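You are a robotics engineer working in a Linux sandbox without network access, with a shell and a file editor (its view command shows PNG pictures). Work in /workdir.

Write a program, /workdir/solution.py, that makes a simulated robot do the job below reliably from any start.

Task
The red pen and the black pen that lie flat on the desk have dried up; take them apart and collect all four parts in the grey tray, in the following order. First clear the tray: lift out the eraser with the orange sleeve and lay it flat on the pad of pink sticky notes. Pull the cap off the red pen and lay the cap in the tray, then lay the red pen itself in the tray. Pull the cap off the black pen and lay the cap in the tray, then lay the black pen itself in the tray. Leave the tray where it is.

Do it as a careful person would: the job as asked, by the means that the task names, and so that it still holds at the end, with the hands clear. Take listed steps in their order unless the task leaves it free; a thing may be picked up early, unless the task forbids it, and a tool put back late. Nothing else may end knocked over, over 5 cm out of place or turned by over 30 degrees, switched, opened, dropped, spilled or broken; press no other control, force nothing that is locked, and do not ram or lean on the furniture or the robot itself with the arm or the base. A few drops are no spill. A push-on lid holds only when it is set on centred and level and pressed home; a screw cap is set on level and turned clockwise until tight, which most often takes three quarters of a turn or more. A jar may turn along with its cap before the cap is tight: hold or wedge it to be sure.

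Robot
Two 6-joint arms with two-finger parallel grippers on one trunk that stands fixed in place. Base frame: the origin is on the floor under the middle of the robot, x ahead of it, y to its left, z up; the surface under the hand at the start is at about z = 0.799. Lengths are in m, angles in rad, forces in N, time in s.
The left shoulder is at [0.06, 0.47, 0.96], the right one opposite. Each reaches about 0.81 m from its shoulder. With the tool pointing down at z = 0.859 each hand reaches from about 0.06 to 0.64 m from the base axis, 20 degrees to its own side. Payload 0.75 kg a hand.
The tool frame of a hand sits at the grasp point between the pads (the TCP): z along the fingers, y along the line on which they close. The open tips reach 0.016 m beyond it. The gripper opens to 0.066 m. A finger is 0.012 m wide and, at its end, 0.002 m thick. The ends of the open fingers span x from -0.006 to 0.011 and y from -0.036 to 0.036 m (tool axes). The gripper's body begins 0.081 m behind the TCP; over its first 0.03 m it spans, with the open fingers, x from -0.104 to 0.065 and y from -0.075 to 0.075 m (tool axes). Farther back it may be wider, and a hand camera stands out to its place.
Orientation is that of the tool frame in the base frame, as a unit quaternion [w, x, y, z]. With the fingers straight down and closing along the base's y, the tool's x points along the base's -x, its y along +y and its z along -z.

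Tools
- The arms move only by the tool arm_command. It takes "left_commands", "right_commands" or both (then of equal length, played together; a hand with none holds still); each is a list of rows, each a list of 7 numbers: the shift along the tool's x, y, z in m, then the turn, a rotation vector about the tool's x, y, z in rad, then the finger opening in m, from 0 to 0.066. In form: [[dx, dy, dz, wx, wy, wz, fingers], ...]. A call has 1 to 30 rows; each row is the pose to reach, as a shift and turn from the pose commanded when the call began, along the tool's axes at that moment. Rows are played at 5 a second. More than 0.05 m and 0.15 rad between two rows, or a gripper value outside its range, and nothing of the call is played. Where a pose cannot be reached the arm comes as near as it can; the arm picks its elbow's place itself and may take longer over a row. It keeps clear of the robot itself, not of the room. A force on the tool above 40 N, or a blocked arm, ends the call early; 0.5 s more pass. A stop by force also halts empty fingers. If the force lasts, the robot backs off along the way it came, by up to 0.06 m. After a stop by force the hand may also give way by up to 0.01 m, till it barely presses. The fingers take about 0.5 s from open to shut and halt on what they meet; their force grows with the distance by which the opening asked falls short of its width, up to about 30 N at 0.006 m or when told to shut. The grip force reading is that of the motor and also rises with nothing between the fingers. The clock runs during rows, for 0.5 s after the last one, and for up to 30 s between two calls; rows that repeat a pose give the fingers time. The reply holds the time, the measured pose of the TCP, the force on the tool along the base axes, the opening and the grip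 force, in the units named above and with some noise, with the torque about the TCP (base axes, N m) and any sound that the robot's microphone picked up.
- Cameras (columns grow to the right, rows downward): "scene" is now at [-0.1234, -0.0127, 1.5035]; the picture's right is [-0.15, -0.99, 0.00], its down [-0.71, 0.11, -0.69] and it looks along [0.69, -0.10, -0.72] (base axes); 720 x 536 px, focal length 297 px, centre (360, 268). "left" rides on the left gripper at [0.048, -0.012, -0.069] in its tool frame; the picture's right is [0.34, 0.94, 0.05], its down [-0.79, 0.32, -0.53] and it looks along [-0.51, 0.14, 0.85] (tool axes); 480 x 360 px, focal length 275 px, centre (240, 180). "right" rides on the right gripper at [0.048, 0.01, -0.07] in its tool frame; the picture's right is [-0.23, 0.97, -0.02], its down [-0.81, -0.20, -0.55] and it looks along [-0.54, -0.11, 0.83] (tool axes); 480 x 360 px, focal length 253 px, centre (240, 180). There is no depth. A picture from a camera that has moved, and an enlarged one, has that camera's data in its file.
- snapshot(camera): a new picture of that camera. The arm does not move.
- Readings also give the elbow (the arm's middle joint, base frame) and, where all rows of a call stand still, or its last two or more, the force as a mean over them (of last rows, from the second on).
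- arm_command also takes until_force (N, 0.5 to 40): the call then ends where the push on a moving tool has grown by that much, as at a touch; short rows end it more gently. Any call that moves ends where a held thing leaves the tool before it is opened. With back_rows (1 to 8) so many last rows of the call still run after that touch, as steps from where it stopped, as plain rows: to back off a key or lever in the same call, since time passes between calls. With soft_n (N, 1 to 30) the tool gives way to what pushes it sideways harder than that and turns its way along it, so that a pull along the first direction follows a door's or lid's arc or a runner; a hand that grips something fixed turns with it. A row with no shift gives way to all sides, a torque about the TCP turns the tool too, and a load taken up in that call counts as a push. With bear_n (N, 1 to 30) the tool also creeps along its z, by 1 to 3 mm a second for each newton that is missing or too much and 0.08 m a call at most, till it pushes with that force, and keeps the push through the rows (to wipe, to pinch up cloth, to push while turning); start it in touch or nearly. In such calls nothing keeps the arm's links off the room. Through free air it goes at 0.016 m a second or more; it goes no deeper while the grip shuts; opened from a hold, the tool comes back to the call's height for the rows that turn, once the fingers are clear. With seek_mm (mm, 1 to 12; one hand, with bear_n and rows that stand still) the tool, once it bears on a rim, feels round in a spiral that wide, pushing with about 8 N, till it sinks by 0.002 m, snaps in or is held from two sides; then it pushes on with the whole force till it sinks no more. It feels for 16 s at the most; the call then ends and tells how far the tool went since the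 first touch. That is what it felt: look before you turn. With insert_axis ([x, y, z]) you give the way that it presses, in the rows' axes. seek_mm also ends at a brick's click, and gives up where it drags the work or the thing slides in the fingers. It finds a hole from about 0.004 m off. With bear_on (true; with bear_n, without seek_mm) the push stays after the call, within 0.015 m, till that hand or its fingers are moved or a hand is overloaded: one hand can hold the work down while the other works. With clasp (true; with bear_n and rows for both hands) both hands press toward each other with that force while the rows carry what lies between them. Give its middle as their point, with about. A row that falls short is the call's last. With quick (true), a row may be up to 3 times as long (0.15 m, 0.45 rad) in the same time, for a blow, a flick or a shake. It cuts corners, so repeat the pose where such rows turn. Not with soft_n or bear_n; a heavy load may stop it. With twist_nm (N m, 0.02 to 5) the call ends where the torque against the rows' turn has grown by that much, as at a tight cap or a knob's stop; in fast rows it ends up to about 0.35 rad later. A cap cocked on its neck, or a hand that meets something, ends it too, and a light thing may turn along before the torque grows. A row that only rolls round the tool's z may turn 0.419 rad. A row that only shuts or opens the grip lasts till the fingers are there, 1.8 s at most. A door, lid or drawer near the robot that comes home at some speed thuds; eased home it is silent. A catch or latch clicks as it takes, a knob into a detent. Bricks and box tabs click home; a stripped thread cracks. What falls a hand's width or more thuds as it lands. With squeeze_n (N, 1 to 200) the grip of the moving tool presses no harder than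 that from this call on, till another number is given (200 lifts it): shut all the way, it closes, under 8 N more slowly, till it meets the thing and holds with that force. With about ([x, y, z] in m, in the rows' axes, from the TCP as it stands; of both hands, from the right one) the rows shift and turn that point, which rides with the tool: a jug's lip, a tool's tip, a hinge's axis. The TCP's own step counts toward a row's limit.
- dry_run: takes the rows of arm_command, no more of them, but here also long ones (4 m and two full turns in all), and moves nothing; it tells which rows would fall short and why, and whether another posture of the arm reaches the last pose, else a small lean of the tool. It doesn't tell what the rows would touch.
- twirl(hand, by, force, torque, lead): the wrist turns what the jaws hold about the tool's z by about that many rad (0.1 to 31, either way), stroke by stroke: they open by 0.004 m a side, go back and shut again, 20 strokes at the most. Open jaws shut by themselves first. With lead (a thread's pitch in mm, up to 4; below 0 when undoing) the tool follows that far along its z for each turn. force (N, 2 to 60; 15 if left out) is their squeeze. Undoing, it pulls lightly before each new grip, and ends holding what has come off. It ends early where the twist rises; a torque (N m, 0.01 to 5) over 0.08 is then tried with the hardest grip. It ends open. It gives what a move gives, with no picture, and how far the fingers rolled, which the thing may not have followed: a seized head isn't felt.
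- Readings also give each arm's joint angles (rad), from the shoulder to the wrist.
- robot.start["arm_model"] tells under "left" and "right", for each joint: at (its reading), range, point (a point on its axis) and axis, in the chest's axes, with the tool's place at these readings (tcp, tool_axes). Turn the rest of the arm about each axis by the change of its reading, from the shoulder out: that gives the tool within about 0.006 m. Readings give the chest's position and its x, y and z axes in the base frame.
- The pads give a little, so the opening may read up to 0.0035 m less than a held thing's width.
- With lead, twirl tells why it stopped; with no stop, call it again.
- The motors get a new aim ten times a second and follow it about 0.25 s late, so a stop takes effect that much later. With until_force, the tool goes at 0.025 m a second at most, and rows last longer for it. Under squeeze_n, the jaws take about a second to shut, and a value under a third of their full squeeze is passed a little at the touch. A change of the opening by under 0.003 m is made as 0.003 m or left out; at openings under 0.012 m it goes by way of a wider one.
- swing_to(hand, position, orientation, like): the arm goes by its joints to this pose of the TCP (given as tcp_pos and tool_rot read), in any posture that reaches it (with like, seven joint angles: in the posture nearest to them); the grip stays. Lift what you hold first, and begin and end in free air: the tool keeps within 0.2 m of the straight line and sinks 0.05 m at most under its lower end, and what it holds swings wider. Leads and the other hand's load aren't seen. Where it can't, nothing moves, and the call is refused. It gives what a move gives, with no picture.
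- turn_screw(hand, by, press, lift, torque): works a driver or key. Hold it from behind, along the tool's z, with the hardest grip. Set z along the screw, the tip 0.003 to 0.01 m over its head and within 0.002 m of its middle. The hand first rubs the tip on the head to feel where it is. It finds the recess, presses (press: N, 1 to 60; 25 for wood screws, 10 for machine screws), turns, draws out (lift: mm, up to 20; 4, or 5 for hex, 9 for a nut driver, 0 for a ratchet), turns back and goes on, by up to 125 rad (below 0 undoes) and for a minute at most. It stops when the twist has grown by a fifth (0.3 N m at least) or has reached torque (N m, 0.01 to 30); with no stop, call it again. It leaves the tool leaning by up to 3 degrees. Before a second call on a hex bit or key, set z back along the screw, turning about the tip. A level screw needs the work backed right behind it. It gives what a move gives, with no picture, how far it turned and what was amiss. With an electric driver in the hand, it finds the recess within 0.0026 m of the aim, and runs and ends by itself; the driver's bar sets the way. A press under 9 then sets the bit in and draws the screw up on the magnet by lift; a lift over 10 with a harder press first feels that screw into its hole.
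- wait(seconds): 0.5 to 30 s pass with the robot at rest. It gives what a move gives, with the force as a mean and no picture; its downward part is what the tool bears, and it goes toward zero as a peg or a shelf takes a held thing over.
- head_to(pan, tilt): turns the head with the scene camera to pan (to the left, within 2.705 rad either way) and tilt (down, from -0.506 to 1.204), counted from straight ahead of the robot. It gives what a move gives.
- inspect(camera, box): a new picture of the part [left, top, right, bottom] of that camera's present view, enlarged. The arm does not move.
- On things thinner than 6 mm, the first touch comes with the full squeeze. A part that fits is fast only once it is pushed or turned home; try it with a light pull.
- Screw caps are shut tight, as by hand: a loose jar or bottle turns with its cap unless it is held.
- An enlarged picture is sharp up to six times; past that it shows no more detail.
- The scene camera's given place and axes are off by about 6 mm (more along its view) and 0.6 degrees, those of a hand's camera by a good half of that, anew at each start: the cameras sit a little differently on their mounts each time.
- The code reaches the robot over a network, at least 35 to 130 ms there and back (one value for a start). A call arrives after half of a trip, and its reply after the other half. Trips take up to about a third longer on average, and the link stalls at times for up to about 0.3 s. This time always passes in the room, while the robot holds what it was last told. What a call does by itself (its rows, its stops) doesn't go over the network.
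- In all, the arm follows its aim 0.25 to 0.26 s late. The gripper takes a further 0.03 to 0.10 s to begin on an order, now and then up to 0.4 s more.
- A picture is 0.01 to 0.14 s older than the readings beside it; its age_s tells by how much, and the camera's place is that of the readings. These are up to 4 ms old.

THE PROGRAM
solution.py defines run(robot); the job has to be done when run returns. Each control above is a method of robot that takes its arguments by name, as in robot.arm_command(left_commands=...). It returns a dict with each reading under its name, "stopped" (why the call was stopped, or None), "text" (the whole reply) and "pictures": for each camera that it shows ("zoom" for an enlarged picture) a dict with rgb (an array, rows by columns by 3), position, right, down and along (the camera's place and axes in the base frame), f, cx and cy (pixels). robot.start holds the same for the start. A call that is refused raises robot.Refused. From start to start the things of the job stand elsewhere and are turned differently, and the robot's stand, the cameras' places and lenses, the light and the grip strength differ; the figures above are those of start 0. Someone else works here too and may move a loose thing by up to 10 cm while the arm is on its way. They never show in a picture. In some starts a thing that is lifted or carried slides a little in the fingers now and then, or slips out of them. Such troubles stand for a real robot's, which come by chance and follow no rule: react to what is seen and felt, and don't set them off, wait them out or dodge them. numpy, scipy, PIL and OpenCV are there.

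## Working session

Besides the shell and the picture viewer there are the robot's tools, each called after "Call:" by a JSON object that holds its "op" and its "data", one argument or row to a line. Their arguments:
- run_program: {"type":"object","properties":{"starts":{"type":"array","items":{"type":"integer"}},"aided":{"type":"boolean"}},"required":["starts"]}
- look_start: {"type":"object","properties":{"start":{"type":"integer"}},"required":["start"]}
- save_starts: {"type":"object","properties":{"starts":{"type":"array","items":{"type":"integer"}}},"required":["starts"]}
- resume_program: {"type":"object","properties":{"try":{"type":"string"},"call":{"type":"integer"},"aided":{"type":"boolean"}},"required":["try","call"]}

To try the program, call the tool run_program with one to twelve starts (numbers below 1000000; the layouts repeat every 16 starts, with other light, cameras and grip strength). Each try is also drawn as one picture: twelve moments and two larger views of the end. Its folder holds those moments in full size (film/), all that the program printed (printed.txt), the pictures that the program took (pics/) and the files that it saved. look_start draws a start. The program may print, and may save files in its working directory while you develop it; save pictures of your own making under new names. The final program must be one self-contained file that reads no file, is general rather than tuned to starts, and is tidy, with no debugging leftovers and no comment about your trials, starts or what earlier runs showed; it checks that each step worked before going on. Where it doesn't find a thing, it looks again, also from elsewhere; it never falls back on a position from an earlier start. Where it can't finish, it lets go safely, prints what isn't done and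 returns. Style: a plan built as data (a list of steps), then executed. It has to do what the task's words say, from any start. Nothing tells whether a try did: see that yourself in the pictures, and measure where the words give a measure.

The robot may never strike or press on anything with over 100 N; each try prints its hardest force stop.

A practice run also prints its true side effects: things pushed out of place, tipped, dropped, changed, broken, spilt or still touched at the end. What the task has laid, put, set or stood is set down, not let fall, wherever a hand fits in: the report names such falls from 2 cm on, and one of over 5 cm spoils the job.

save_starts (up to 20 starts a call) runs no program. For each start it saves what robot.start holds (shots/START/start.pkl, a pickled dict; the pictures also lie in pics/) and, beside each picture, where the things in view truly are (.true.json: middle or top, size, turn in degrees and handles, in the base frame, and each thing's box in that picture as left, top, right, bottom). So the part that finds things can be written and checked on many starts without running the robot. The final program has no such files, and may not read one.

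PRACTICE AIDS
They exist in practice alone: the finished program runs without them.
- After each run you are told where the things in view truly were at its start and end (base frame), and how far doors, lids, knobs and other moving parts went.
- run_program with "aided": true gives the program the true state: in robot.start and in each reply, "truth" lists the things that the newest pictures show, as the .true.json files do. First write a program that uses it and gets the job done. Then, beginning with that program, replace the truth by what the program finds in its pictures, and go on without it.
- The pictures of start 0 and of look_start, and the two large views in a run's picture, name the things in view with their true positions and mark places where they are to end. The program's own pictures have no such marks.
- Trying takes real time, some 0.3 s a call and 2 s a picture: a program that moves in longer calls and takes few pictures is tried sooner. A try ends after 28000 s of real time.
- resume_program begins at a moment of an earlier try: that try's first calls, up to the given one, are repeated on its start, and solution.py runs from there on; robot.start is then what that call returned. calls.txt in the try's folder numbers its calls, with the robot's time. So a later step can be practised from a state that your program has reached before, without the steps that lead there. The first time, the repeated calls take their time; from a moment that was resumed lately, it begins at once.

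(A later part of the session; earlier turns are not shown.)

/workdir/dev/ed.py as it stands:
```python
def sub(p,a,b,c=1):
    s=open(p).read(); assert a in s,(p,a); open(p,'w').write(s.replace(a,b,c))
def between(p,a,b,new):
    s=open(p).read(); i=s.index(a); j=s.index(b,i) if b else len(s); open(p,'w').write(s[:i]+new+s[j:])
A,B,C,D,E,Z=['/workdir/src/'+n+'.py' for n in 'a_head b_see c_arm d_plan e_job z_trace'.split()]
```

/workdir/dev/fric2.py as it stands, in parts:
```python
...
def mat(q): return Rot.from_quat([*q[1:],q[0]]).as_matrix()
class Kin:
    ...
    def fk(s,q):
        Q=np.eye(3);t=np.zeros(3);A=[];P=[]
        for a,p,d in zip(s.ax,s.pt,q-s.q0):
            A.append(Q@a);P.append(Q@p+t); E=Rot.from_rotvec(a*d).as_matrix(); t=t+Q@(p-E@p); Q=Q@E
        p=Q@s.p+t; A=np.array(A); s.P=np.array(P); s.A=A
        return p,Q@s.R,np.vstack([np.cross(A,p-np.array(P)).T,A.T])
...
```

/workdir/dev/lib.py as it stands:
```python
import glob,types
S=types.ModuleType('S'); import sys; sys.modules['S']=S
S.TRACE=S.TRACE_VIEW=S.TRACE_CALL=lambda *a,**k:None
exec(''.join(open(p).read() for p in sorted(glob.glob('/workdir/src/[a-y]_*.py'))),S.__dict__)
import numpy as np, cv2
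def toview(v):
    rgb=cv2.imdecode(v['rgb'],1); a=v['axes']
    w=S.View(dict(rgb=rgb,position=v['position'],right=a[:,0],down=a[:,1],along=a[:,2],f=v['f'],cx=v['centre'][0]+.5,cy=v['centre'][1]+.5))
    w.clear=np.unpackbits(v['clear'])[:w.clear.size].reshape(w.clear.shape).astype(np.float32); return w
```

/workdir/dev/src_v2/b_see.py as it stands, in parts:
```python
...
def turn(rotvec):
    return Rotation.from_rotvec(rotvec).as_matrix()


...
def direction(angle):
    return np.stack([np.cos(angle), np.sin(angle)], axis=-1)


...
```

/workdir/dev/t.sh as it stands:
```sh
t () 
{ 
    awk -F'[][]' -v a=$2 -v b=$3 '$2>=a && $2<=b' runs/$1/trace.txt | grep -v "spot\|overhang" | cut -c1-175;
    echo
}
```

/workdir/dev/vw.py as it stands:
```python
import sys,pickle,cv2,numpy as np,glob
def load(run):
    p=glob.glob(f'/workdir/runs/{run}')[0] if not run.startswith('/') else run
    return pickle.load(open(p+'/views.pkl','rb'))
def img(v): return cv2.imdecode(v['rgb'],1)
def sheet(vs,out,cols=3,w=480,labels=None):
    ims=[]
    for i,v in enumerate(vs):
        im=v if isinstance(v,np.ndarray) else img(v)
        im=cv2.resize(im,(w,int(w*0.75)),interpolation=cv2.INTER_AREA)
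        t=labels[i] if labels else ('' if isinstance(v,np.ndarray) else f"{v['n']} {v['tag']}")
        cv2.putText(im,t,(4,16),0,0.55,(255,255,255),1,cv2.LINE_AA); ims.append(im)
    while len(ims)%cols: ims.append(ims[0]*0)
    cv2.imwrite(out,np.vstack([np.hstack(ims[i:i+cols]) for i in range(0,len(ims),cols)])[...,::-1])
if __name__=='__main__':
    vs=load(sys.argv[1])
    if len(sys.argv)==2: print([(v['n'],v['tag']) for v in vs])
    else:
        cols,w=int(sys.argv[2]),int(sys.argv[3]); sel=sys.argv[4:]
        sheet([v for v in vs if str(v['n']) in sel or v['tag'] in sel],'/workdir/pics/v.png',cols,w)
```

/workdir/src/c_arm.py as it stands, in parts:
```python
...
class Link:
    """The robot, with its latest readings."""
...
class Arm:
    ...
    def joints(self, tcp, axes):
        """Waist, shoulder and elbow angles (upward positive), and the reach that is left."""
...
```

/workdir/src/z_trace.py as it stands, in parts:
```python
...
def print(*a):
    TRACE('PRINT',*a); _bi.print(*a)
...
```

Call:
{"op": "run_program", "data": {
  "starts": [17,26,28,30,31,33]
}}

```text
start 17: the program ran to its end; ended at 314 s after 282 calls; force stops 1, the hardest at 40 N; side effects: none; picture: runs/019_start17/film.png
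truly, at the start (base frame, m): eraser middle [0.595, -0.019, 0.813], turned 19.0 degrees; pink sticky notes middle [0.422, 0.062, 0.809], turned -59.0 degrees; red pen middle [0.452, -0.08, 0.809], turned -8.0 degrees; grey stamp tray middle [0.595, -0.019, 0.815], turned 19.0 degrees; grey stamp tray top [0.595, -0.019, 0.808], turned 19.0 degrees; black pen middle [0.381, -0.084, 0.809], turned 12.0 degrees; black pen cap middle [0.392, -0.135, 0.81], turned 12.0 degrees; red pen cap middle [0.446, -0.131, 0.81], turned -8.0 degrees; stamped sheet middle [0.618, -0.333, 0.804], its own corners [[0.518, -0.229, 0.806], [0.518, -0.441, 0.804], [0.722, -0.439, 0.807], [0.717, -0.224, 0.804]], 100% lying open; violet ink pad lid middle [0.553, -0.527, 0.816], turned to -0.0 degrees (shut 0.0, open 178.0); violet ink pad middle [0.553, -0.528, 0.809], turned -133.0 degrees
truly, at the end (base frame, m): eraser middle [0.422, 0.065, 0.819], turned 77.0 degrees; pink sticky notes middle [0.422, 0.062, 0.809], turned -59.0 degrees; red pen middle [0.599, -0.016, 0.812], turned -4.0 degrees; grey stamp tray middle [0.59, -0.018, 0.815], turned 19.0 degrees; grey stamp tray top [0.59, -0.018, 0.808], turned 19.0 degrees; black pen middle [0.59, -0.021, 0.812], turned 176.0 degrees; violet ink pad lid middle [0.553, -0.527, 0.816], turned to -0.0 degrees (shut 0.0, open 178.0); violet ink pad middle [0.553, -0.528, 0.809], turned -133.0 degrees; blank white sheet middle [0.574, 0.34, 0.804], its own corners [[0.49, 0.437, 0.807], [0.51, 0.228, 0.808], [0.657, 0.242, 0.804], [0.638, 0.451, 0.804]], 100% lying open; stamped sheet middle [0.618, -0.333, 0.804], its own corners [[0.518, -0.229, 0.806], [0.518, -0.441, 0.804], [0.722, -0.439, 0.807], [0.717, -0.224, 0.804]],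 100% lying open
truly, parts that move: violet ink pad lid turns from 0 (shut) to 178 (open) degrees: -0 at the start, -0 to -0 on the way, -0 at the end; red ink pad lid turns from 0 (shut) to 178 (open) degrees: -0 at the start, -0 to -0 on the way, -0 at the end
Done: the eraser lies on the pad and the four parts lie in the tray.

start 26: the program ran to its end; ended at 347 s after 306 calls; force stops 0; side effects: none; picture: runs/019_start26/film.png
truly, at the start (base frame, m): eraser middle [0.598, -0.031, 0.815], turned -6.0 degrees; pink sticky notes middle [0.304, 0.12, 0.81], turned -57.0 degrees; red pen middle [0.434, -0.093, 0.811], turned -2.0 degrees; grey stamp tray middle [0.598, -0.031, 0.816], turned -6.0 degrees; grey stamp tray top [0.598, -0.031, 0.809], turned -6.0 degrees; black pen middle [0.366, -0.102, 0.811], turned 7.0 degrees; black pen cap middle [0.374, -0.154, 0.812], turned 7.0 degrees; red pen cap middle [0.433, -0.144, 0.812], turned -2.0 degrees; stamped sheet middle [0.581, -0.364, 0.806], its own corners [[0.488, -0.253, 0.808], [0.474, -0.465, 0.805], [0.678, -0.476, 0.809], [0.687, -0.262, 0.805]], 100% lying open; blank white sheet middle [0.581, 0.31, 0.806], its own corners [[0.504, 0.413, 0.808], [0.51, 0.203, 0.809], [0.658, 0.207, 0.805], [0.652, 0.417, 0.805]], 100% lying open
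truly, at the end (base frame, m): eraser middle [0.31, 0.124, 0.821], turned 11.0 degrees; pink sticky notes middle [0.304, 0.12, 0.81], turned -57.0 degrees; black pen middle [0.584, -0.031, 0.813], turned -25.0 degrees; violet ink pad lid middle [0.536, -0.595, 0.817], turned to -0.0 degrees (shut 0.0, open 178.0); violet ink pad middle [0.537, -0.596, 0.81], turned -61.0 degrees; stamped sheet middle [0.581, -0.364, 0.806], its own corners [[0.488, -0.253, 0.808], [0.474, -0.465, 0.805], [0.678, -0.476, 0.809], [0.687, -0.262, 0.805]], 100% lying open
truly, parts that move: violet ink pad lid turns from 0 (shut) to 178 (open) degrees: -0 at the start, -0 to -0 on the way, -0 at the end; red ink pad lid turns from 0 (shut) to 178 (open) degrees: -0 at the start, -0 to -0 on the way, -0 at the end
Trying to lay the eraser on the pad: the fingers did not close on the eraser
Done: the eraser lies on the pad and the four parts lie in the tray.

start 28: the program ran to its end; ended at 452 s after 395 calls; force stops 1, the hardest at 40 N; side effects: none; picture: runs/019_start28/film.png
truly, at the start (base frame, m): eraser middle [0.654, 0.086, 0.815], turned -2.0 degrees; pink sticky notes middle [0.428, 0.181, 0.81], turned -74.0 degrees; red pen middle [0.536, 0.006, 0.811], turned 3.0 degrees; grey stamp tray middle [0.654, 0.086, 0.816], turned -2.0 degrees; grey stamp tray top [0.654, 0.086, 0.809], turned -2.0 degrees; black pen middle [0.47, 0.002, 0.811], turned 6.0 degrees; black pen cap middle [0.476, -0.05, 0.812], turned 6.0 degrees; red pen cap middle [0.539, -0.046, 0.812], turned 3.0 degrees; stamped sheet middle [0.701, -0.229, 0.806], its own corners [[0.593, -0.133, 0.808], [0.609, -0.345, 0.806], [0.812, -0.327, 0.809], [0.791,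 -0.113, 0.806]], 100% lying open
truly, at the end (base frame, m): eraser middle [0.43, 0.185, 0.82], turned 52.0 degrees; pink sticky notes middle [0.428, 0.181, 0.81], turned -74.0 degrees; red pen middle [0.668, 0.086, 0.813], turned 21.0 degrees; grey stamp tray middle [0.654, 0.086, 0.816], turned -2.0 degrees; grey stamp tray top [0.654, 0.086, 0.809], turned -2.0 degrees; black pen middle [0.646, 0.089, 0.813], turned 16.0 degrees; blank white sheet middle [0.606, 0.438, 0.806], its own corners [[0.515, 0.529, 0.808], [0.55, 0.322, 0.809], [0.696, 0.347, 0.806], [0.661, 0.554, 0.806]], 100% lying open
truly, parts that move: red ink pad lid turns from 0 (shut) to 178 (open) degrees: -0 at the start, -0 to -0 on the way, -0 at the end; violet ink pad lid turns from 0 (shut) to 178 (open) degrees: -0 at the start, -0 to -0 on the way, -0 at the end
Done: the eraser lies on the pad and the four parts lie in the tray.

start 30: the program ran to its end; ended at 461 s after 419 calls; force stops 0; side effects: none; picture: runs/019_start30/film.png
truly, at the start (base frame, m): eraser middle [0.675, 0.131, 0.807], turned 24.0 degrees; pink sticky notes middle [0.629, 0.298, 0.803], turned -105.0 degrees; red pen middle [0.527, 0.055, 0.803], turned 3.0 degrees; grey stamp tray middle [0.675, 0.131, 0.808], turned 24.0 degrees; grey stamp tray top [0.675, 0.131, 0.801], turned 24.0 degrees; black pen middle [0.477, 0.043, 0.803], turned -4.0 degrees; black pen cap middle [0.474, -0.009, 0.804], turned -4.0 degrees; red pen cap middle [0.53, 0.003, 0.804], turned 3.0 degrees; blank white sheet middle [0.626, 0.483, 0.798], its own corners [[0.538, 0.577, 0.8], [0.568, 0.369, 0.801], [0.714, 0.39, 0.798], [0.685, 0.598, 0.798]], 100% lying open; stamped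 sheet middle [0.703, -0.186, 0.798], its own corners [[0.598, -0.087, 0.8], [0.608, -0.299, 0.798], [0.813, -0.287, 0.801], [0.797, -0.072, 0.798]], 100% lying open; red ink pad lid middle [0.77, 0.53, 0.809], turned to -0.0 degrees (shut 0.0, open 178.0); red ink pad middle [0.771, 0.53, 0.802], turned -29.0 degrees
truly, at the end (base frame, m): eraser middle [0.636, 0.299, 0.813], turned 22.0 degrees; pink sticky notes middle [0.629, 0.298, 0.803], turned -105.0 degrees; red pen middle [0.682, 0.135, 0.805], turned 42.0 degrees; grey stamp tray middle [0.675, 0.131, 0.808], turned 24.0 degrees; grey stamp tray top [0.675, 0.131, 0.801], turned 24.0 degrees; black pen middle [0.662, 0.128, 0.805], turned 43.0 degrees; blank white sheet middle [0.626, 0.483, 0.798], its own corners [[0.538, 0.577, 0.8], [0.568, 0.369, 0.801], [0.714, 0.39, 0.798], [0.685, 0.598, 0.798]], 100% lying open
truly, parts that move: red ink pad lid turns from 0 (shut) to 178 (open) degrees: -0 at the start, -0 to -0 on the way, -0 at the end; violet ink pad lid turns from 0 (shut) to 178 (open) degrees: -0 at the start, -0 to -0 on the way, -0 at the end
Trying to lay the red barrel in the tray: the red barrel is no longer where it was
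Trying to lay the red barrel in the tray: the red barrel is no longer where it was
Trying to lay the red barrel in the tray: the red barrel slipped out of the left hand
Trying to lay the red barrel in the tray: the red barrel is no longer where it was
Done: the eraser lies on the pad and the four parts lie in the tray.

start 31: the program ran to its end; ended at 420 s after 380 calls; force stops 0; side effects: none; picture: runs/019_start31/film.png
truly, at the start (base frame, m): eraser middle [0.661, -0.108, 0.815], turned -10.0 degrees; pink sticky notes middle [0.388, 0.113, 0.81], turned -68.0 degrees; red pen middle [0.525, -0.179, 0.81], turned -4.0 degrees; grey stamp tray middle [0.661, -0.108, 0.816], turned -10.0 degrees; grey stamp tray top [0.661, -0.108, 0.809], turned -10.0 degrees; black pen middle [0.456, -0.212, 0.81], turned 9.0 degrees; black pen cap middle [0.465, -0.264, 0.812], turned 9.0 degrees; red pen cap middle [0.522, -0.231, 0.812], turned -4.0 degrees; blank white sheet middle [0.598, 0.236, 0.805], its own corners [[0.507, 0.328, 0.808], [0.542, 0.121, 0.809], [0.688, 0.145, 0.805], [0.653, 0.352, 0.805]], 100% lying open
truly, at the end (base frame, m): eraser middle [0.388, 0.119, 0.822], turned 76.0 degrees; pink sticky notes middle [0.388, 0.113, 0.81], turned -68.0 degrees; grey stamp tray middle [0.66, -0.106, 0.816], turned -9.0 degrees; black pen middle [0.656, -0.105, 0.813], turned -27.0 degrees; yellow slip middle [0.546, 0.462, 0.805], its own corners [[0.49, 0.533, 0.808], [0.497, 0.386, 0.805], [0.602, 0.391, 0.809], [0.595, 0.538, 0.805]], 100% lying open; blank white sheet middle [0.598, 0.236, 0.805], its own corners [[0.507, 0.328, 0.808], [0.542, 0.121, 0.809], [0.688, 0.145, 0.805], [0.653, 0.352, 0.805]],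 100% lying open
truly, parts that move: red ink pad lid turns from 0 (shut) to 178 (open) degrees: -0 at the start, -0 to -0 on the way, -0 at the end; violet ink pad lid turns from 0 (shut) to 178 (open) degrees: -0 at the start, -0 to -0 on the way, -0 at the end
Trying to lay the eraser on the pad: the fingers did not close on the eraser
Trying to lay the black barrel in the tray: the black barrel is no longer where it was
Done: the eraser lies on the pad and the four parts lie in the tray.

start 33: the program ran to its end; ended at 311 s after 283 calls; force stops 1, the hardest at 40 N; side effects: none; picture: runs/019_start33/film.png
truly, at the start (base frame, m): eraser middle [0.595, -0.019, 0.813], turned 19.0 degrees; pink sticky notes middle [0.422, 0.062, 0.809], turned -59.0 degrees; red pen middle [0.452, -0.08, 0.809], turned -8.0 degrees; grey stamp tray middle [0.595, -0.019, 0.815], turned 19.0 degrees; grey stamp tray top [0.595, -0.019, 0.808], turned 19.0 degrees; black pen middle [0.381, -0.084, 0.809], turned 12.0 degrees; black pen cap middle [0.392, -0.135, 0.81], turned 12.0 degrees; red pen cap middle [0.446, -0.131, 0.81], turned -8.0 degrees; blank white sheet middle [0.574, 0.34, 0.804], its own corners [[0.49, 0.437, 0.807], [0.51, 0.228, 0.808], [0.657, 0.242, 0.804], [0.638, 0.451, 0.804]], 100% lying open; stamped sheet middle [0.618, -0.332, 0.804], its own corners [[0.518, -0.228, 0.806], [0.518, -0.441, 0.804], [0.722, -0.439, 0.807], [0.717, -0.224, 0.804]], 100% lying open; violet ink pad lid middle [0.553, -0.527, 0.816], turned to -0.0 degrees (shut 0.0, open 178.0); red ink pad lid middle [0.712, 0.287, 0.816], turned to -0.0 degrees (shut 0.0, open 178.0); violet ink pad middle [0.553, -0.528, 0.809], turned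 -133.0 degrees
truly, at the end (base frame, m): eraser middle [0.422, 0.064, 0.819], turned 78.0 degrees; pink sticky notes middle [0.422, 0.062, 0.809], turned -59.0 degrees; red pen middle [0.603, -0.013, 0.812], turned 1.0 degrees; grey stamp tray middle [0.594, -0.02, 0.815], turned 19.0 degrees; grey stamp tray top [0.594, -0.02, 0.808], turned 19.0 degrees; black pen middle [0.585, -0.022, 0.812], turned 1.0 degrees; violet ink pad lid middle [0.553, -0.527, 0.816], turned to -0.0 degrees (shut 0.0, open 178.0); violet ink pad middle [0.553, -0.528, 0.809], turned -133.0 degrees; blank white sheet middle [0.574, 0.34, 0.804], its own corners [[0.49, 0.437, 0.807], [0.51, 0.228, 0.808], [0.657, 0.242, 0.804], [0.638, 0.451, 0.804]], 100% lying open; stamped sheet middle [0.618, -0.332, 0.804], its own corners [[0.518, -0.228, 0.806], [0.518, -0.441, 0.804], [0.722, -0.439, 0.807], [0.717, -0.224, 0.804]], 100% lying open
truly, parts that move: violet ink pad lid turns from 0 (shut) to 178 (open) degrees: -0 at the start, -0 to -0 on the way, -0 at the end; red ink pad lid turns from 0 (shut) to 178 (open) degrees: -0 at the start, -0 to -0 on the way, -0 at the end
Done: the eraser lies on the pad and the four parts lie in the tray.
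```

```bash
cd /workdir && python3 dev/rep.py 019; python3 dev/ends.py 019
```

```text
== 019_start17
   [128] NOTE arm_command stopped in row 2 (right hand): the force on the tool passed its limit at 40 N  []
  tray moved 244 [-5.  2.]
   [281] PRINT Done: the eraser lies on the pad and the four parts lie in the tray.
   grip ['33.5'] pulls ['[15.2, 21.3, -10.3] slid 0.515', '[10.0, 26.2, -7.6] slid 0.08'] downs [7, -1, -1, -1, 1] align min 0.68
== 019_start26
   [36] PRINT Trying to lay the eraser on the pad: the fingers did not close on the eraser
   [305] PRINT Done: the eraser lies on the pad and the four parts lie in the tray.
   grip ['26.2'] pulls ['[10.0, 22.9, -6.9] slid -0.328', '[8.4, 22.3, -7.6] slid 0.194'] downs [6, 0, 0, 0, 0] align min 0.75
== 019_start28
   [247] HIDDEN red barrel
   [394] PRINT Done: the eraser lies on the pad and the four parts lie in the tray.
   grip ['32.3'] pulls ['[22.2, -32.0, -5.6] slid -0.161', '[17.8, -24.8, -6.5] slid -0.559'] downs [2, 1, 0, -1, -1, 0, 3] align min 0.63
== 019_start30
   [20] align failed
   [65] align failed
   [182] PRINT Trying to lay the red barrel in the tray: the red barrel is no longer where it was
   [195] PRINT Trying to lay the red barrel in the tray: the red barrel is no longer where it was
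   [215] NOTE arm_command stopped in row 4 (left hand): the held thing left the tool; the commanded pose is now the measured one []
   [215] PRINT Trying to lay the red barrel in the tray: the red barrel slipped out of the left hand
   [228] PRINT Trying to lay the red barrel in the tray: the red barrel is no longer where it was
   [347] align failed
   [418] PRINT Done: the eraser lies on the pad and the four parts lie in the tray.
   grip ['25.9'] pulls ['[16.9, -25.3, -7.9] slid -0.328', '[14.1, -23.0, -6.2] slid -0.24'] downs [6, 0, 1, 4, 2, -2, 0] align min 0.15
== 019_start31
   [36] PRINT Trying to lay the eraser on the pad: the fingers did not close on the eraser
   [339] PRINT Trying to lay the black barrel in the tray: the black barrel is no longer where it was
   [379] PRINT Done: the eraser lies on the pad and the four parts lie in the tray.
   grip ['21.1'] pulls ['[11.7, 23.4, -7.9] slid 0.228', '[15.0, 30.5, -7.4] slid 0.531'] downs [3, -1, -2, 1, 0, 1, 0] align min 0.72
== 019_start33
   [127] NOTE arm_command stopped in row 1 (right hand): the force on the tool passed its limit at 40 N  []
   [282] PRINT Done: the eraser lies on the pad and the four parts lie in the tray.
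   grip ['28.2'] pulls ['[13.9, 24.8, -8.8] slid 0.118', '[9.8, 27.1, -7.7] slid 0.021'] downs [9, 0, 1, 0, 0] align min 0.72
```

View /workdir/pics/ends.png

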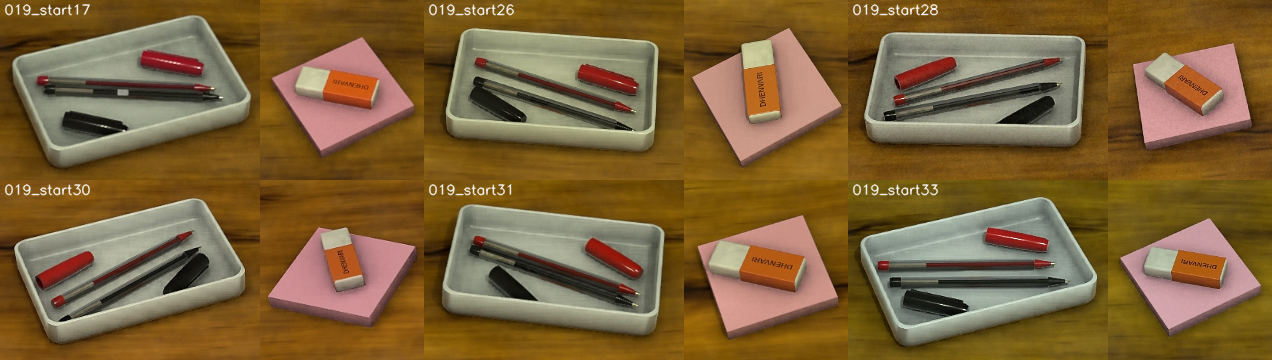

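```bash
cd /workdir && PYTHONPATH=dev python3 -c "
from ed import *
sub(Z,'; robot.head_to(pan=2.5,tilt=-0.4)','')"; source dev/t.sh; t 019_start26 19 36 | cut -c1-140;  t 019_start33 20 50| cut -c1-140; grep -h "grasped Hold(name='eraser" runs/019*/trace.txt | sed 's/Hold.*) //'
```

```text
[19]   move right [522.7 -32.5 873.5] [ 2.  6. 42.] err [ -9.5  -4.  -26.6] [ 0.2 -1.8 -0.9] [-11.2, -16.5, 1.7] 0.04
[20]   move right [522.7 -32.5 873.5] [ 2.  6. 42.] err [-0.5  1.3 -7. ] [-0.1 -0.4 -0.3] [-1.1, -1.6, -8.2] 0.04
[21] align 0.84 [0.7 1.2 0.1] [-2.4  0.4  0.5]
[21] still there? eraser 0.967 1.0
[22]   move right [572.7 -30.8 856.9] [ 2.  6. 42.] err [-0.2  0.5  5.3] [-0.2  0.3  0.4] [-18.2, -19.9, 0.4] 0.04
[23]   move right [582.7 -30.4 828.6] [ 2.  6. 42.] err [-0.6  1.   0.6] [0.  0.1 0.1] [-18.8, -20.4, 2.1] 0.04
[24] still there? eraser 0.632 0.969
[25]   move right [582.1 -29.4 825.3] [ 2.1  6.1 42.1] err [-0.1 -0.8  0.6] [ 0.  -0.1 -0.3] [-3.0, -2.2, 4.7] 0.04
[26]   move right [582.  -30.2 821.8] [ 2.1  6.  41.8] err [-0.1  0.3 -2. ] [ 0.1  0.1 -0.1] [-4.1, -4.8, 3.9] 0.04
[27]   move right [581.9 -29.9 815.8] [ 2.2  6.  41.7] err [0.  0.  1.3] [ 0.  -0.   0.1] [3.7, 5.1, 5.1] 0.04
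[28]   move right [581.9 -29.9 813.1] [ 2.3  6.  41.8] err [-0.5 -1.7 -2.5] [-0.  -0.3 -0.4] [-7.9, -7.8, 4.4] 0.04
[29]   move right [581.4 -31.6 808.6] [ 2.3  5.8 41.4] err [0.  0.5 1.7] [-0.1  0.   0.1] [-9.0, -7.9, 5.1] 0.04
[30]   move right [581.5 -31.1 825.6] [ 2.2  5.8 41.6] err [ 1.2 -0.  -9.8] [ 0.2 -0.2 -0.2] [-2.3, -1.3, -7.8] 0.04
[31]   move right [582.7 -31.1 823.6] [ 2.3  5.6 41.3] err [-0.1 -0.3 -0. ] [-0.1  0.  -0. ] [-0.6, -0.4, -8.1] 0.04
[32]   move right [582.6 -31.4 819.6] [ 2.2  5.7 41.3] err [ 0.6 -0.4  4.4] [-0.1  0.   0.2] [4.3, 4.4, 2.3] 0.04
[33]   move right [583.2 -31.8 820. ] [ 2.1  5.7 41.6] err [-1.  -0.1 -0. ] [ 0.2  0.2 -0.1] [-5.8, -6.4, 2.6] 0.04
[34]   move right [582.1 -32.  816. ] [ 2.3  5.9 41.4] err [-0.1 -1.   3.1] [-0.1 -0.3 -0. ] [-9.8, -9.8, 4.4] 0.04
[35] grasped Hold(name='eraser', along=-0.003, skew=0.13962634015954636, lean=0.7330382858376184, width=0.021858064516129032) 0.0 26.2 -1.32
[36] PRINT Trying to lay the eraser on the pad: the fingers did not close on the eraser

[20]   move right [558.4 -55.4 868.2] [17.7  0.  42. ] err [ 1.2  0.2 -3.8] [-0.1 -0.4 -0.5] [-4.7, -4.4, -6.3] 0.039
[21] align 0.83 [-1.3  0.6 -2.6] [ 8.1 -7.5 -7.9]
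[21] still there? eraser 1.029 0.971
[22]   move right [606.  -40.2 846.4] [17.7  0.  42. ] err [0.5 0.2 2.1] [-0.1  0.6  0.3] [-20.9, -22.2, 0.7] 0.039
[23]   move right [615.5 -37.1 821.2] [17.7  0.  42. ] err [-0.7  0.9 -1.6] [-0.2  0.1 -0.1] [-22.4, -22.5, 3.4] 0.039
[24] still there? eraser 0.445 0.924
[25]   move right [614.8 -36.3 815.5] [17.6  0.1 41.9] err [ 1.4 -0.4  1.5] [ 0.  -0.3  0.1] [-4.9, -4.9, 5.1] 0.039
[26]   move right [616.3 -36.6 813. ] [17.6 -0.1 42. ] err [-0.1 -0.1 -1.1] [-0.  -0.1 -0.2] [-2.9, -2.1, 4.9] 0.039
[27]   move right [616.2 -36.8 807.9] [17.6 -0.2 41.8] err [-0.   0.3  1.8] [-0.1  0.1  0.2] [4.9, 6.5, 5.2] 0.039
[28]   move right [616.2 -36.4 805.7] [17.5 -0.1 42. ] err [-0.2 -0.4 -0.4] [-0.1 -0.1 -0.1] [2.3, 3.3, 5.6] 0.039
[29]   move right [616.  -36.9 803.3] [17.4 -0.1 41.9] err [0.2 0.2 1.2] [0.  0.1 0.1] [0.7, 1.6, 6.3] 0.039
[30]   move right [616.2 -36.6 802.5] [17.4 -0.  42. ] err [0.3 0.2 2. ] [0.1 0.1 0.2] [5.2, 5.3, 6.2] 0.039
[31]   move right [616.5 -36.4 818.2] [17.5  0.  42.2] err [ -1.9  -1.6 -13.6] [-0.1 -0.5 -0.7] [-2.4, -2.5, -8.3] 0.039
[32]   move right [614.7 -38.  816.2] [17.3 -0.4 41.5] err [-0.4 -0.1 -2.4] [ 0.1 -0.1 -0.3] [-3.0, -3.0, -8.8] 0.039
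[33]   move right [614.3 -38.  809.8] [17.4 -0.6 41.1] err [0.7 1.  3.5] [0.2 0.2 0.4] [13.1, 14.0, 0.0] 0.039
[34]   move right [615.  -37.  809.3] [17.6 -0.3 41.5] err [ 0.8 -0.2  4.8] [-0.1 -0.   0.4] [4.7, 5.8, 2.7] 0.039
[35] grasped Hold(name='eraser', along=-0.003, skew=0.0, lean=0.7330382858376184, width=0.021057840576140654) 0.019 28.2 0.388 [ 0.3 -0.1 10
[37]   move right [615.8 -37.2 842.2] [17.5 -0.3 41.9] err [-0.8 -0.7 -9.1] [-0.1 -0.4 -0.7] [-0.6, -1.0, -7.8] 0.019
[38]   move right [615.8 -37.2 842.2] [17.5 -0.3 41.9] err [-0.1  0.2  0.7] [ 0.1 -0.1 -0.1] [24.6, 26.6, -4.7] 0.019
[39]   move right [435.2   4.7 842.2] [75.9  0.  42. ] err [2.9 0.5 8.4] [-0.2 -0.6  0.5] [13.5, 15.3, -7.5] 0.019
[40] align 0.77 [ 2.4 -0.5 -0.4] [4.  3.3 8.1]
[40] still there? pad 0.839 0.872
[41]   move right [445.   43.5 837.7] [75.9  0.  42. ] err [-1.6 -1.2  4.8] [ 0.4 -0.4  0.7] [-14.3, -16.3, 1.4] 0.019
[42]   move right [445.   43.5 837.7] [75.9  0.  42. ] err [-0.9 -0.1 -0.5] [ 0.4  0.1 -0.1] [-14.2, -18.9, 2.6] 0.019
[43]   move right [444.1  43.4 833.1] [76.3  0.1 41.9] err [-0.1  0.8  0.8] [-0.1  0.   0. ] [-3.1, -4.4, 5.1] 0.019
[44]   move right [444.   44.2 829.9] [76.2  0.1 42. ] err [-0.7 -0.  -1. ] [ 0.   0.3 -0.2] [-1.2, -1.4, 4.9] 0.019
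[45]   move right [443.3  44.2 824.9] [76.3  0.4 41.7] err [-0.1  0.4  1.1] [ 0.1 -0.   0.2] [2.3, 0.0, 4.5] 0.019
[46]   move right [443.2  44.5 822. ] [76.3  0.4 41.9] err [-0.3 -0.1 -0.2] [-0.   0.2 -0.2] [-0.1, -0.3, 5.3] 0.019
[47]   move right [442.9  44.4 817.8] [76.3  0.6 41.7] err [0.7 0.6 3.5] [ 0.  -0.2  0.2] [0.7, 2.0, 5.8] 0.019
[48]   move right [443.6  45.  817.3] [76.3  0.4 41.9] err [1.2 1.1 4. ] [ 0.1 -0.3  0.6] [-2.8, -3.1, 9.8] 0.019
[48] set down eraser 8.615 [445.7  46.4 810.2] 75.922

[34] grasped 0.019 33.5 1.385 [ 1.4 -1.5  9.1]
[35] grasped 0.0 26.2 -1.32 [ 0.2 -1.7  8.4]
[63] grasped 0.022 33.1 -1.712 [ 0.1 -2.4  6.6]
[38] grasped 0.02 32.3 0.474 [-0.8  2.2  2.7]
[38] grasped 0.02 25.9 -2.626 [-0.3  2.   8. ]
[35] grasped 0.0 21.1 1.833 [ 1.3 -1.2 10. ]
[59] grasped 0.022 29.5 1.95 [-3.  -3.7  3.7]
[35] grasped 0.019 28.2 0.388 [ 0.3 -0.1 10.1]
```

```bash
cd /workdir && cat > dev/fric3.py <<'EOF'
import sys,glob; sys.path.insert(0,'/workdir/dev')
from fric2 import *
def rows(run,h):
    Lg=pickle.load(open(f'{run}/log.pkl','rb')); K=Kin(Lg[0][2]['arm_model'][h]); T=[]; prev=None
    for i,(n,k,o) in enumerate(Lg):
        if h+'_joint angles' not in o: continue
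        q=np.array(o[h+'_joint angles'])[J]; p,R,Jc=K.fk(q); w=K.P[4]
        F=np.array(o[h+'_contact_force']); tau=np.array([K.A[j]@np.cross(w-K.P[j],F) for j in range(3)])
        cur=dict(run=run,h=h,i=i,q=q,tau=tau,F=F,r=np.linalg.norm((w-K.P[1])[:2]),rf=np.linalg.norm((w-K.P[2])[:2]),z=p[2],R=mat(o[h+'_tool_rot']),p=np.array(o[h+'_tcp_pos']),J=Jc)
        if n=='arm_command' and h+'_commands' in k and not o['stopped']:
            T.append(dict(cur,dq=q-prev['q'],prev=prev,rows=np.array(k[h+'_commands'])))
        prev=cur
    return T
if __name__=='__main__':
    import cv2
    T=sum([rows(r,h) for a in sys.argv[1:] for r in glob.glob(f'/workdir/runs/{a}*') for h in('left','right')],[])
    im=np.full((700,1200,3),255,np.uint8)
    for t in T:
        c=tuple(int(x) for x in (255*np.clip((0.62-t['r'])/0.2,0,1),0,255*np.clip((t['r']-0.42)/0.2,0,1)))
        for j in range(3):
            cv2.circle(im,(int(200+400*j+np.arcsinh(t['dq'][j]/0.002)*28),int(175-t['tau'][j]*25)),2,c,-1)
            if abs(t['dq'][j])>0.003 and len(t['rows'])<4: cv2.circle(im,(int(400*j+(t['r']-0.2)*900),int(525-t['tau'][j]*25)),2,(0,150,0) if t['dq'][j]>0 else (0,0,200),-1)
    for y in (175,525):
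        for k in range(-6,7,2): cv2.line(im,(0,y-25*k),(1200,y-25*k),(200,200,200) if k else (0,0,0))
    cv2.imwrite('/workdir/pics/v.png',im)
EOF
python3 dev/fric3.py 019
```

```text
(no output)
```

View /workdir/pics/v.png

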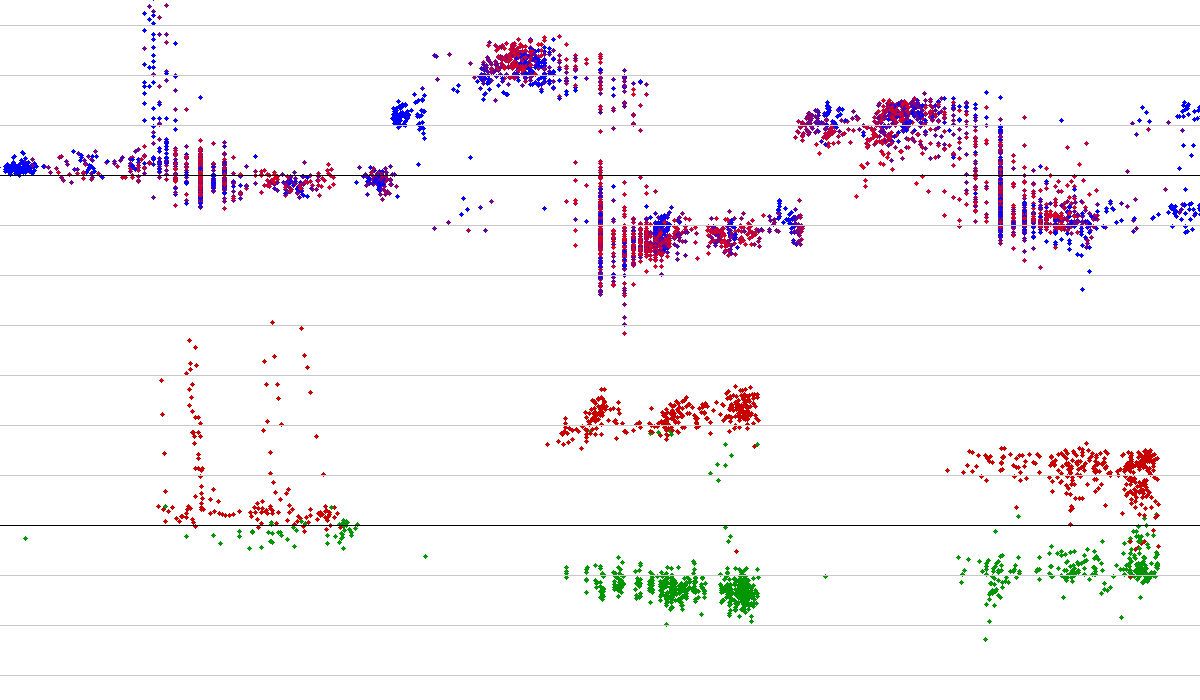

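```bash
cd /workdir && cat > dev/fric4.py <<'EOF'
from fric3 import *
from lib import S
import types
runs=[r for a in sys.argv[1:] for r in sorted(glob.glob(f'/workdir/runs/{a}*'))]
ALL=[]
for r in runs:
  for h in('left','right'):
    st=pickle.load(open(f'{r}/log.pkl','rb'))[0][2]; arm=S.Arm(S.Link(types.SimpleNamespace(start=st)),h,{})
    T=[t for t in rows(r,h) if len(t['rows'])<=4]
    for t in T:
        p=t['prev']; a0=arm.joints(p['p'],p['R'])[0]; t['d']=arm.joints(t['p'],t['R'])[0]-a0
        hinge=np.array([np.sin(a0[0]),-np.cos(a0[0]),0]); el=arm.shoulder+arm.upper*np.r_[np.cos(a0[1])*S.direction(a0[0]),np.sin(a0[1])]
        E=S.turn(hinge*(p['tau'][2]/250+0.002)); pc=el+E@(p['p']-el); Rc=E@p['R']
        E=S.turn(hinge*(p['tau'][1]/160+0.005)); pc=arm.shoulder+E@(pc-arm.shoulder); Rc=E@Rc
        w=t['rows'][-1]; t['c']=arm.joints(pc+Rc@w[:3],Rc@S.turn(w[3:6]))[0]-arm.joints(pc,Rc)[0]
    T=[t for t in T if abs(t['tau'][0])<1.5 and abs(t['prev']['tau'][0])<1.5 and np.abs(t['d']).max()<0.12]; out=[]
    for j in (1,2):
        x=np.array([t['tau'][j]-t['prev']['tau'][j] for t in T]); y=np.array([t['c'][j]-t['d'][j] for t in T]); big=np.abs(x)>2.5
        up=[t['tau'][j] for t in T if t['d'][j]>0.004]; dn=[t['tau'][j] for t in T if t['d'][j]<-0.004]
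        rev=[abs(t['c'][j]-t['d'][j]) for t in T if abs(t['tau'][j]-t['prev']['tau'][j])>(5,3)[j-1] and abs(t['d'][j])>0.004]
        out.append(f'kp {np.median(x[big]/y[big]):.0f} up {np.mean(up):.1f}±{np.std(up):.1f} dn {np.mean(dn):.1f}±{np.std(dn):.1f} rev {np.mean(rev)*1000:.0f}±{np.std(rev)*1000:.0f}')
    print(r[-11:],h[0],len(T),' | '.join(out)); ALL+=T
for j in (1,2):
  for s in (1,-1):
    T=[t for t in ALL if s*t['d'][j]>0.003 and t['z']>0.83]
    X=np.array([[1,t['prev']['tau'][j],t['r']-0.55,t['d'][j]*100] for t in T]); y=np.array([t['c'][j]-t['d'][j] for t in T])*1000
    b=np.linalg.lstsq(X,y,rcond=None)[0]; print(j,s,len(T),b,'res',(y-X@b).std().round(1))
    m=X[:,1]*s>1; print('   same dir',m.sum(),np.polyfit(X[m,1],y[m],1),y[m].std().round(1),'rev',(~m).sum(),y[~m].mean().round(1),y[~m].std().round(1),(y-X@b)[~m].std().round(1))
EOF
cd dev && python3 fric4.py 019
```

```text
019_start17 l 42 kp 146 up 4.6±0.4 dn -3.1±0.4 rev 42±5 | kp 265 up 1.9±0.6 dn -1.5±0.6 rev 8±5
019_start17 r 117 kp 156 up 4.6±0.4 dn -2.6±0.4 rev 42±3 | kp 275 up 2.0±1.3 dn -1.8±0.5 rev 15±5
019_start26 l 38 kp 150 up 4.5±0.5 dn -2.6±0.2 rev 41±4 | kp 348 up 2.1±0.4 dn -0.9±1.4 rev 12±6
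019_start26 r 134 kp 154 up 4.1±1.3 dn -2.4±0.5 rev 37±6 | kp 288 up 1.8±1.1 dn -1.3±0.6 rev 12±5
019_start28 l 170 kp 149 up 4.4±0.4 dn -2.6±0.4 rev 38±5 | kp 265 up 1.9±1.3 dn -1.6±0.7 rev 15±5
019_start28 r 53 kp 148 up 4.4±0.5 dn -2.2±1.0 rev 35±5 | kp 499 up 2.3±0.6 dn -1.9±0.3 rev 8±5
019_start30 l 170 kp 149 up 4.3±0.4 dn -2.1±1.3 rev 40±6 | kp 238 up 1.9±0.8 dn -1.0±0.9 rev 11±7
019_start30 r 49 kp 143 up 4.6±0.3 dn -2.6±0.3 rev 43±3 | kp 234 up 2.0±1.2 dn -1.4±0.5 rev 13±6
019_start31 l 34 kp 149 up 4.3±0.2 dn -2.5±0.4 rev 40±2 | kp 323 up 1.5±1.1 dn -1.6±0.3 rev 9±4
019_start31 r 179 kp 158 up 4.3±0.5 dn -2.4±0.7 rev 37±6 | kp 297 up 1.9±0.9 dn -1.6±0.4 rev 12±5
019_start33 l 39 kp 166 up 4.8±0.4 dn -2.5±0.7 rev 39±8 | kp 387 up 1.9±0.6 dn -1.2±0.9 rev 13±2
019_start33 r 119 kp 146 up 4.6±0.4 dn -2.6±0.4 rev 40±3 | kp 260 up 1.8±1.5 dn -1.7±0.5 rev 18±8
1 1 245 [26.85 -6.08  8.4  -0.09] res 7.2
   same dir 154 [-1.77  7.2 ] 5.0 rev 91 37.4 9.0 9.5
1 -1 315 [ -8.63  -4.46 -10.08   0.2 ] res 8.1
   same dir 307 [0.55 3.86] 7.6 rev 8 -29.2 16.2 7.3
2 1 344 [  4.03  -4.   -37.24   0.01] res 10.3
   same dir 207 [-0.48 -3.35] 8.7 rev 137 9.3 12.0 12.4
2 -1 171 [-2.77 -3.34 19.16 -0.16] res 4.6
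   same dir 98 [-0.05  3.31] 4.1 rev 73 -6.8 7.2 5.1
```

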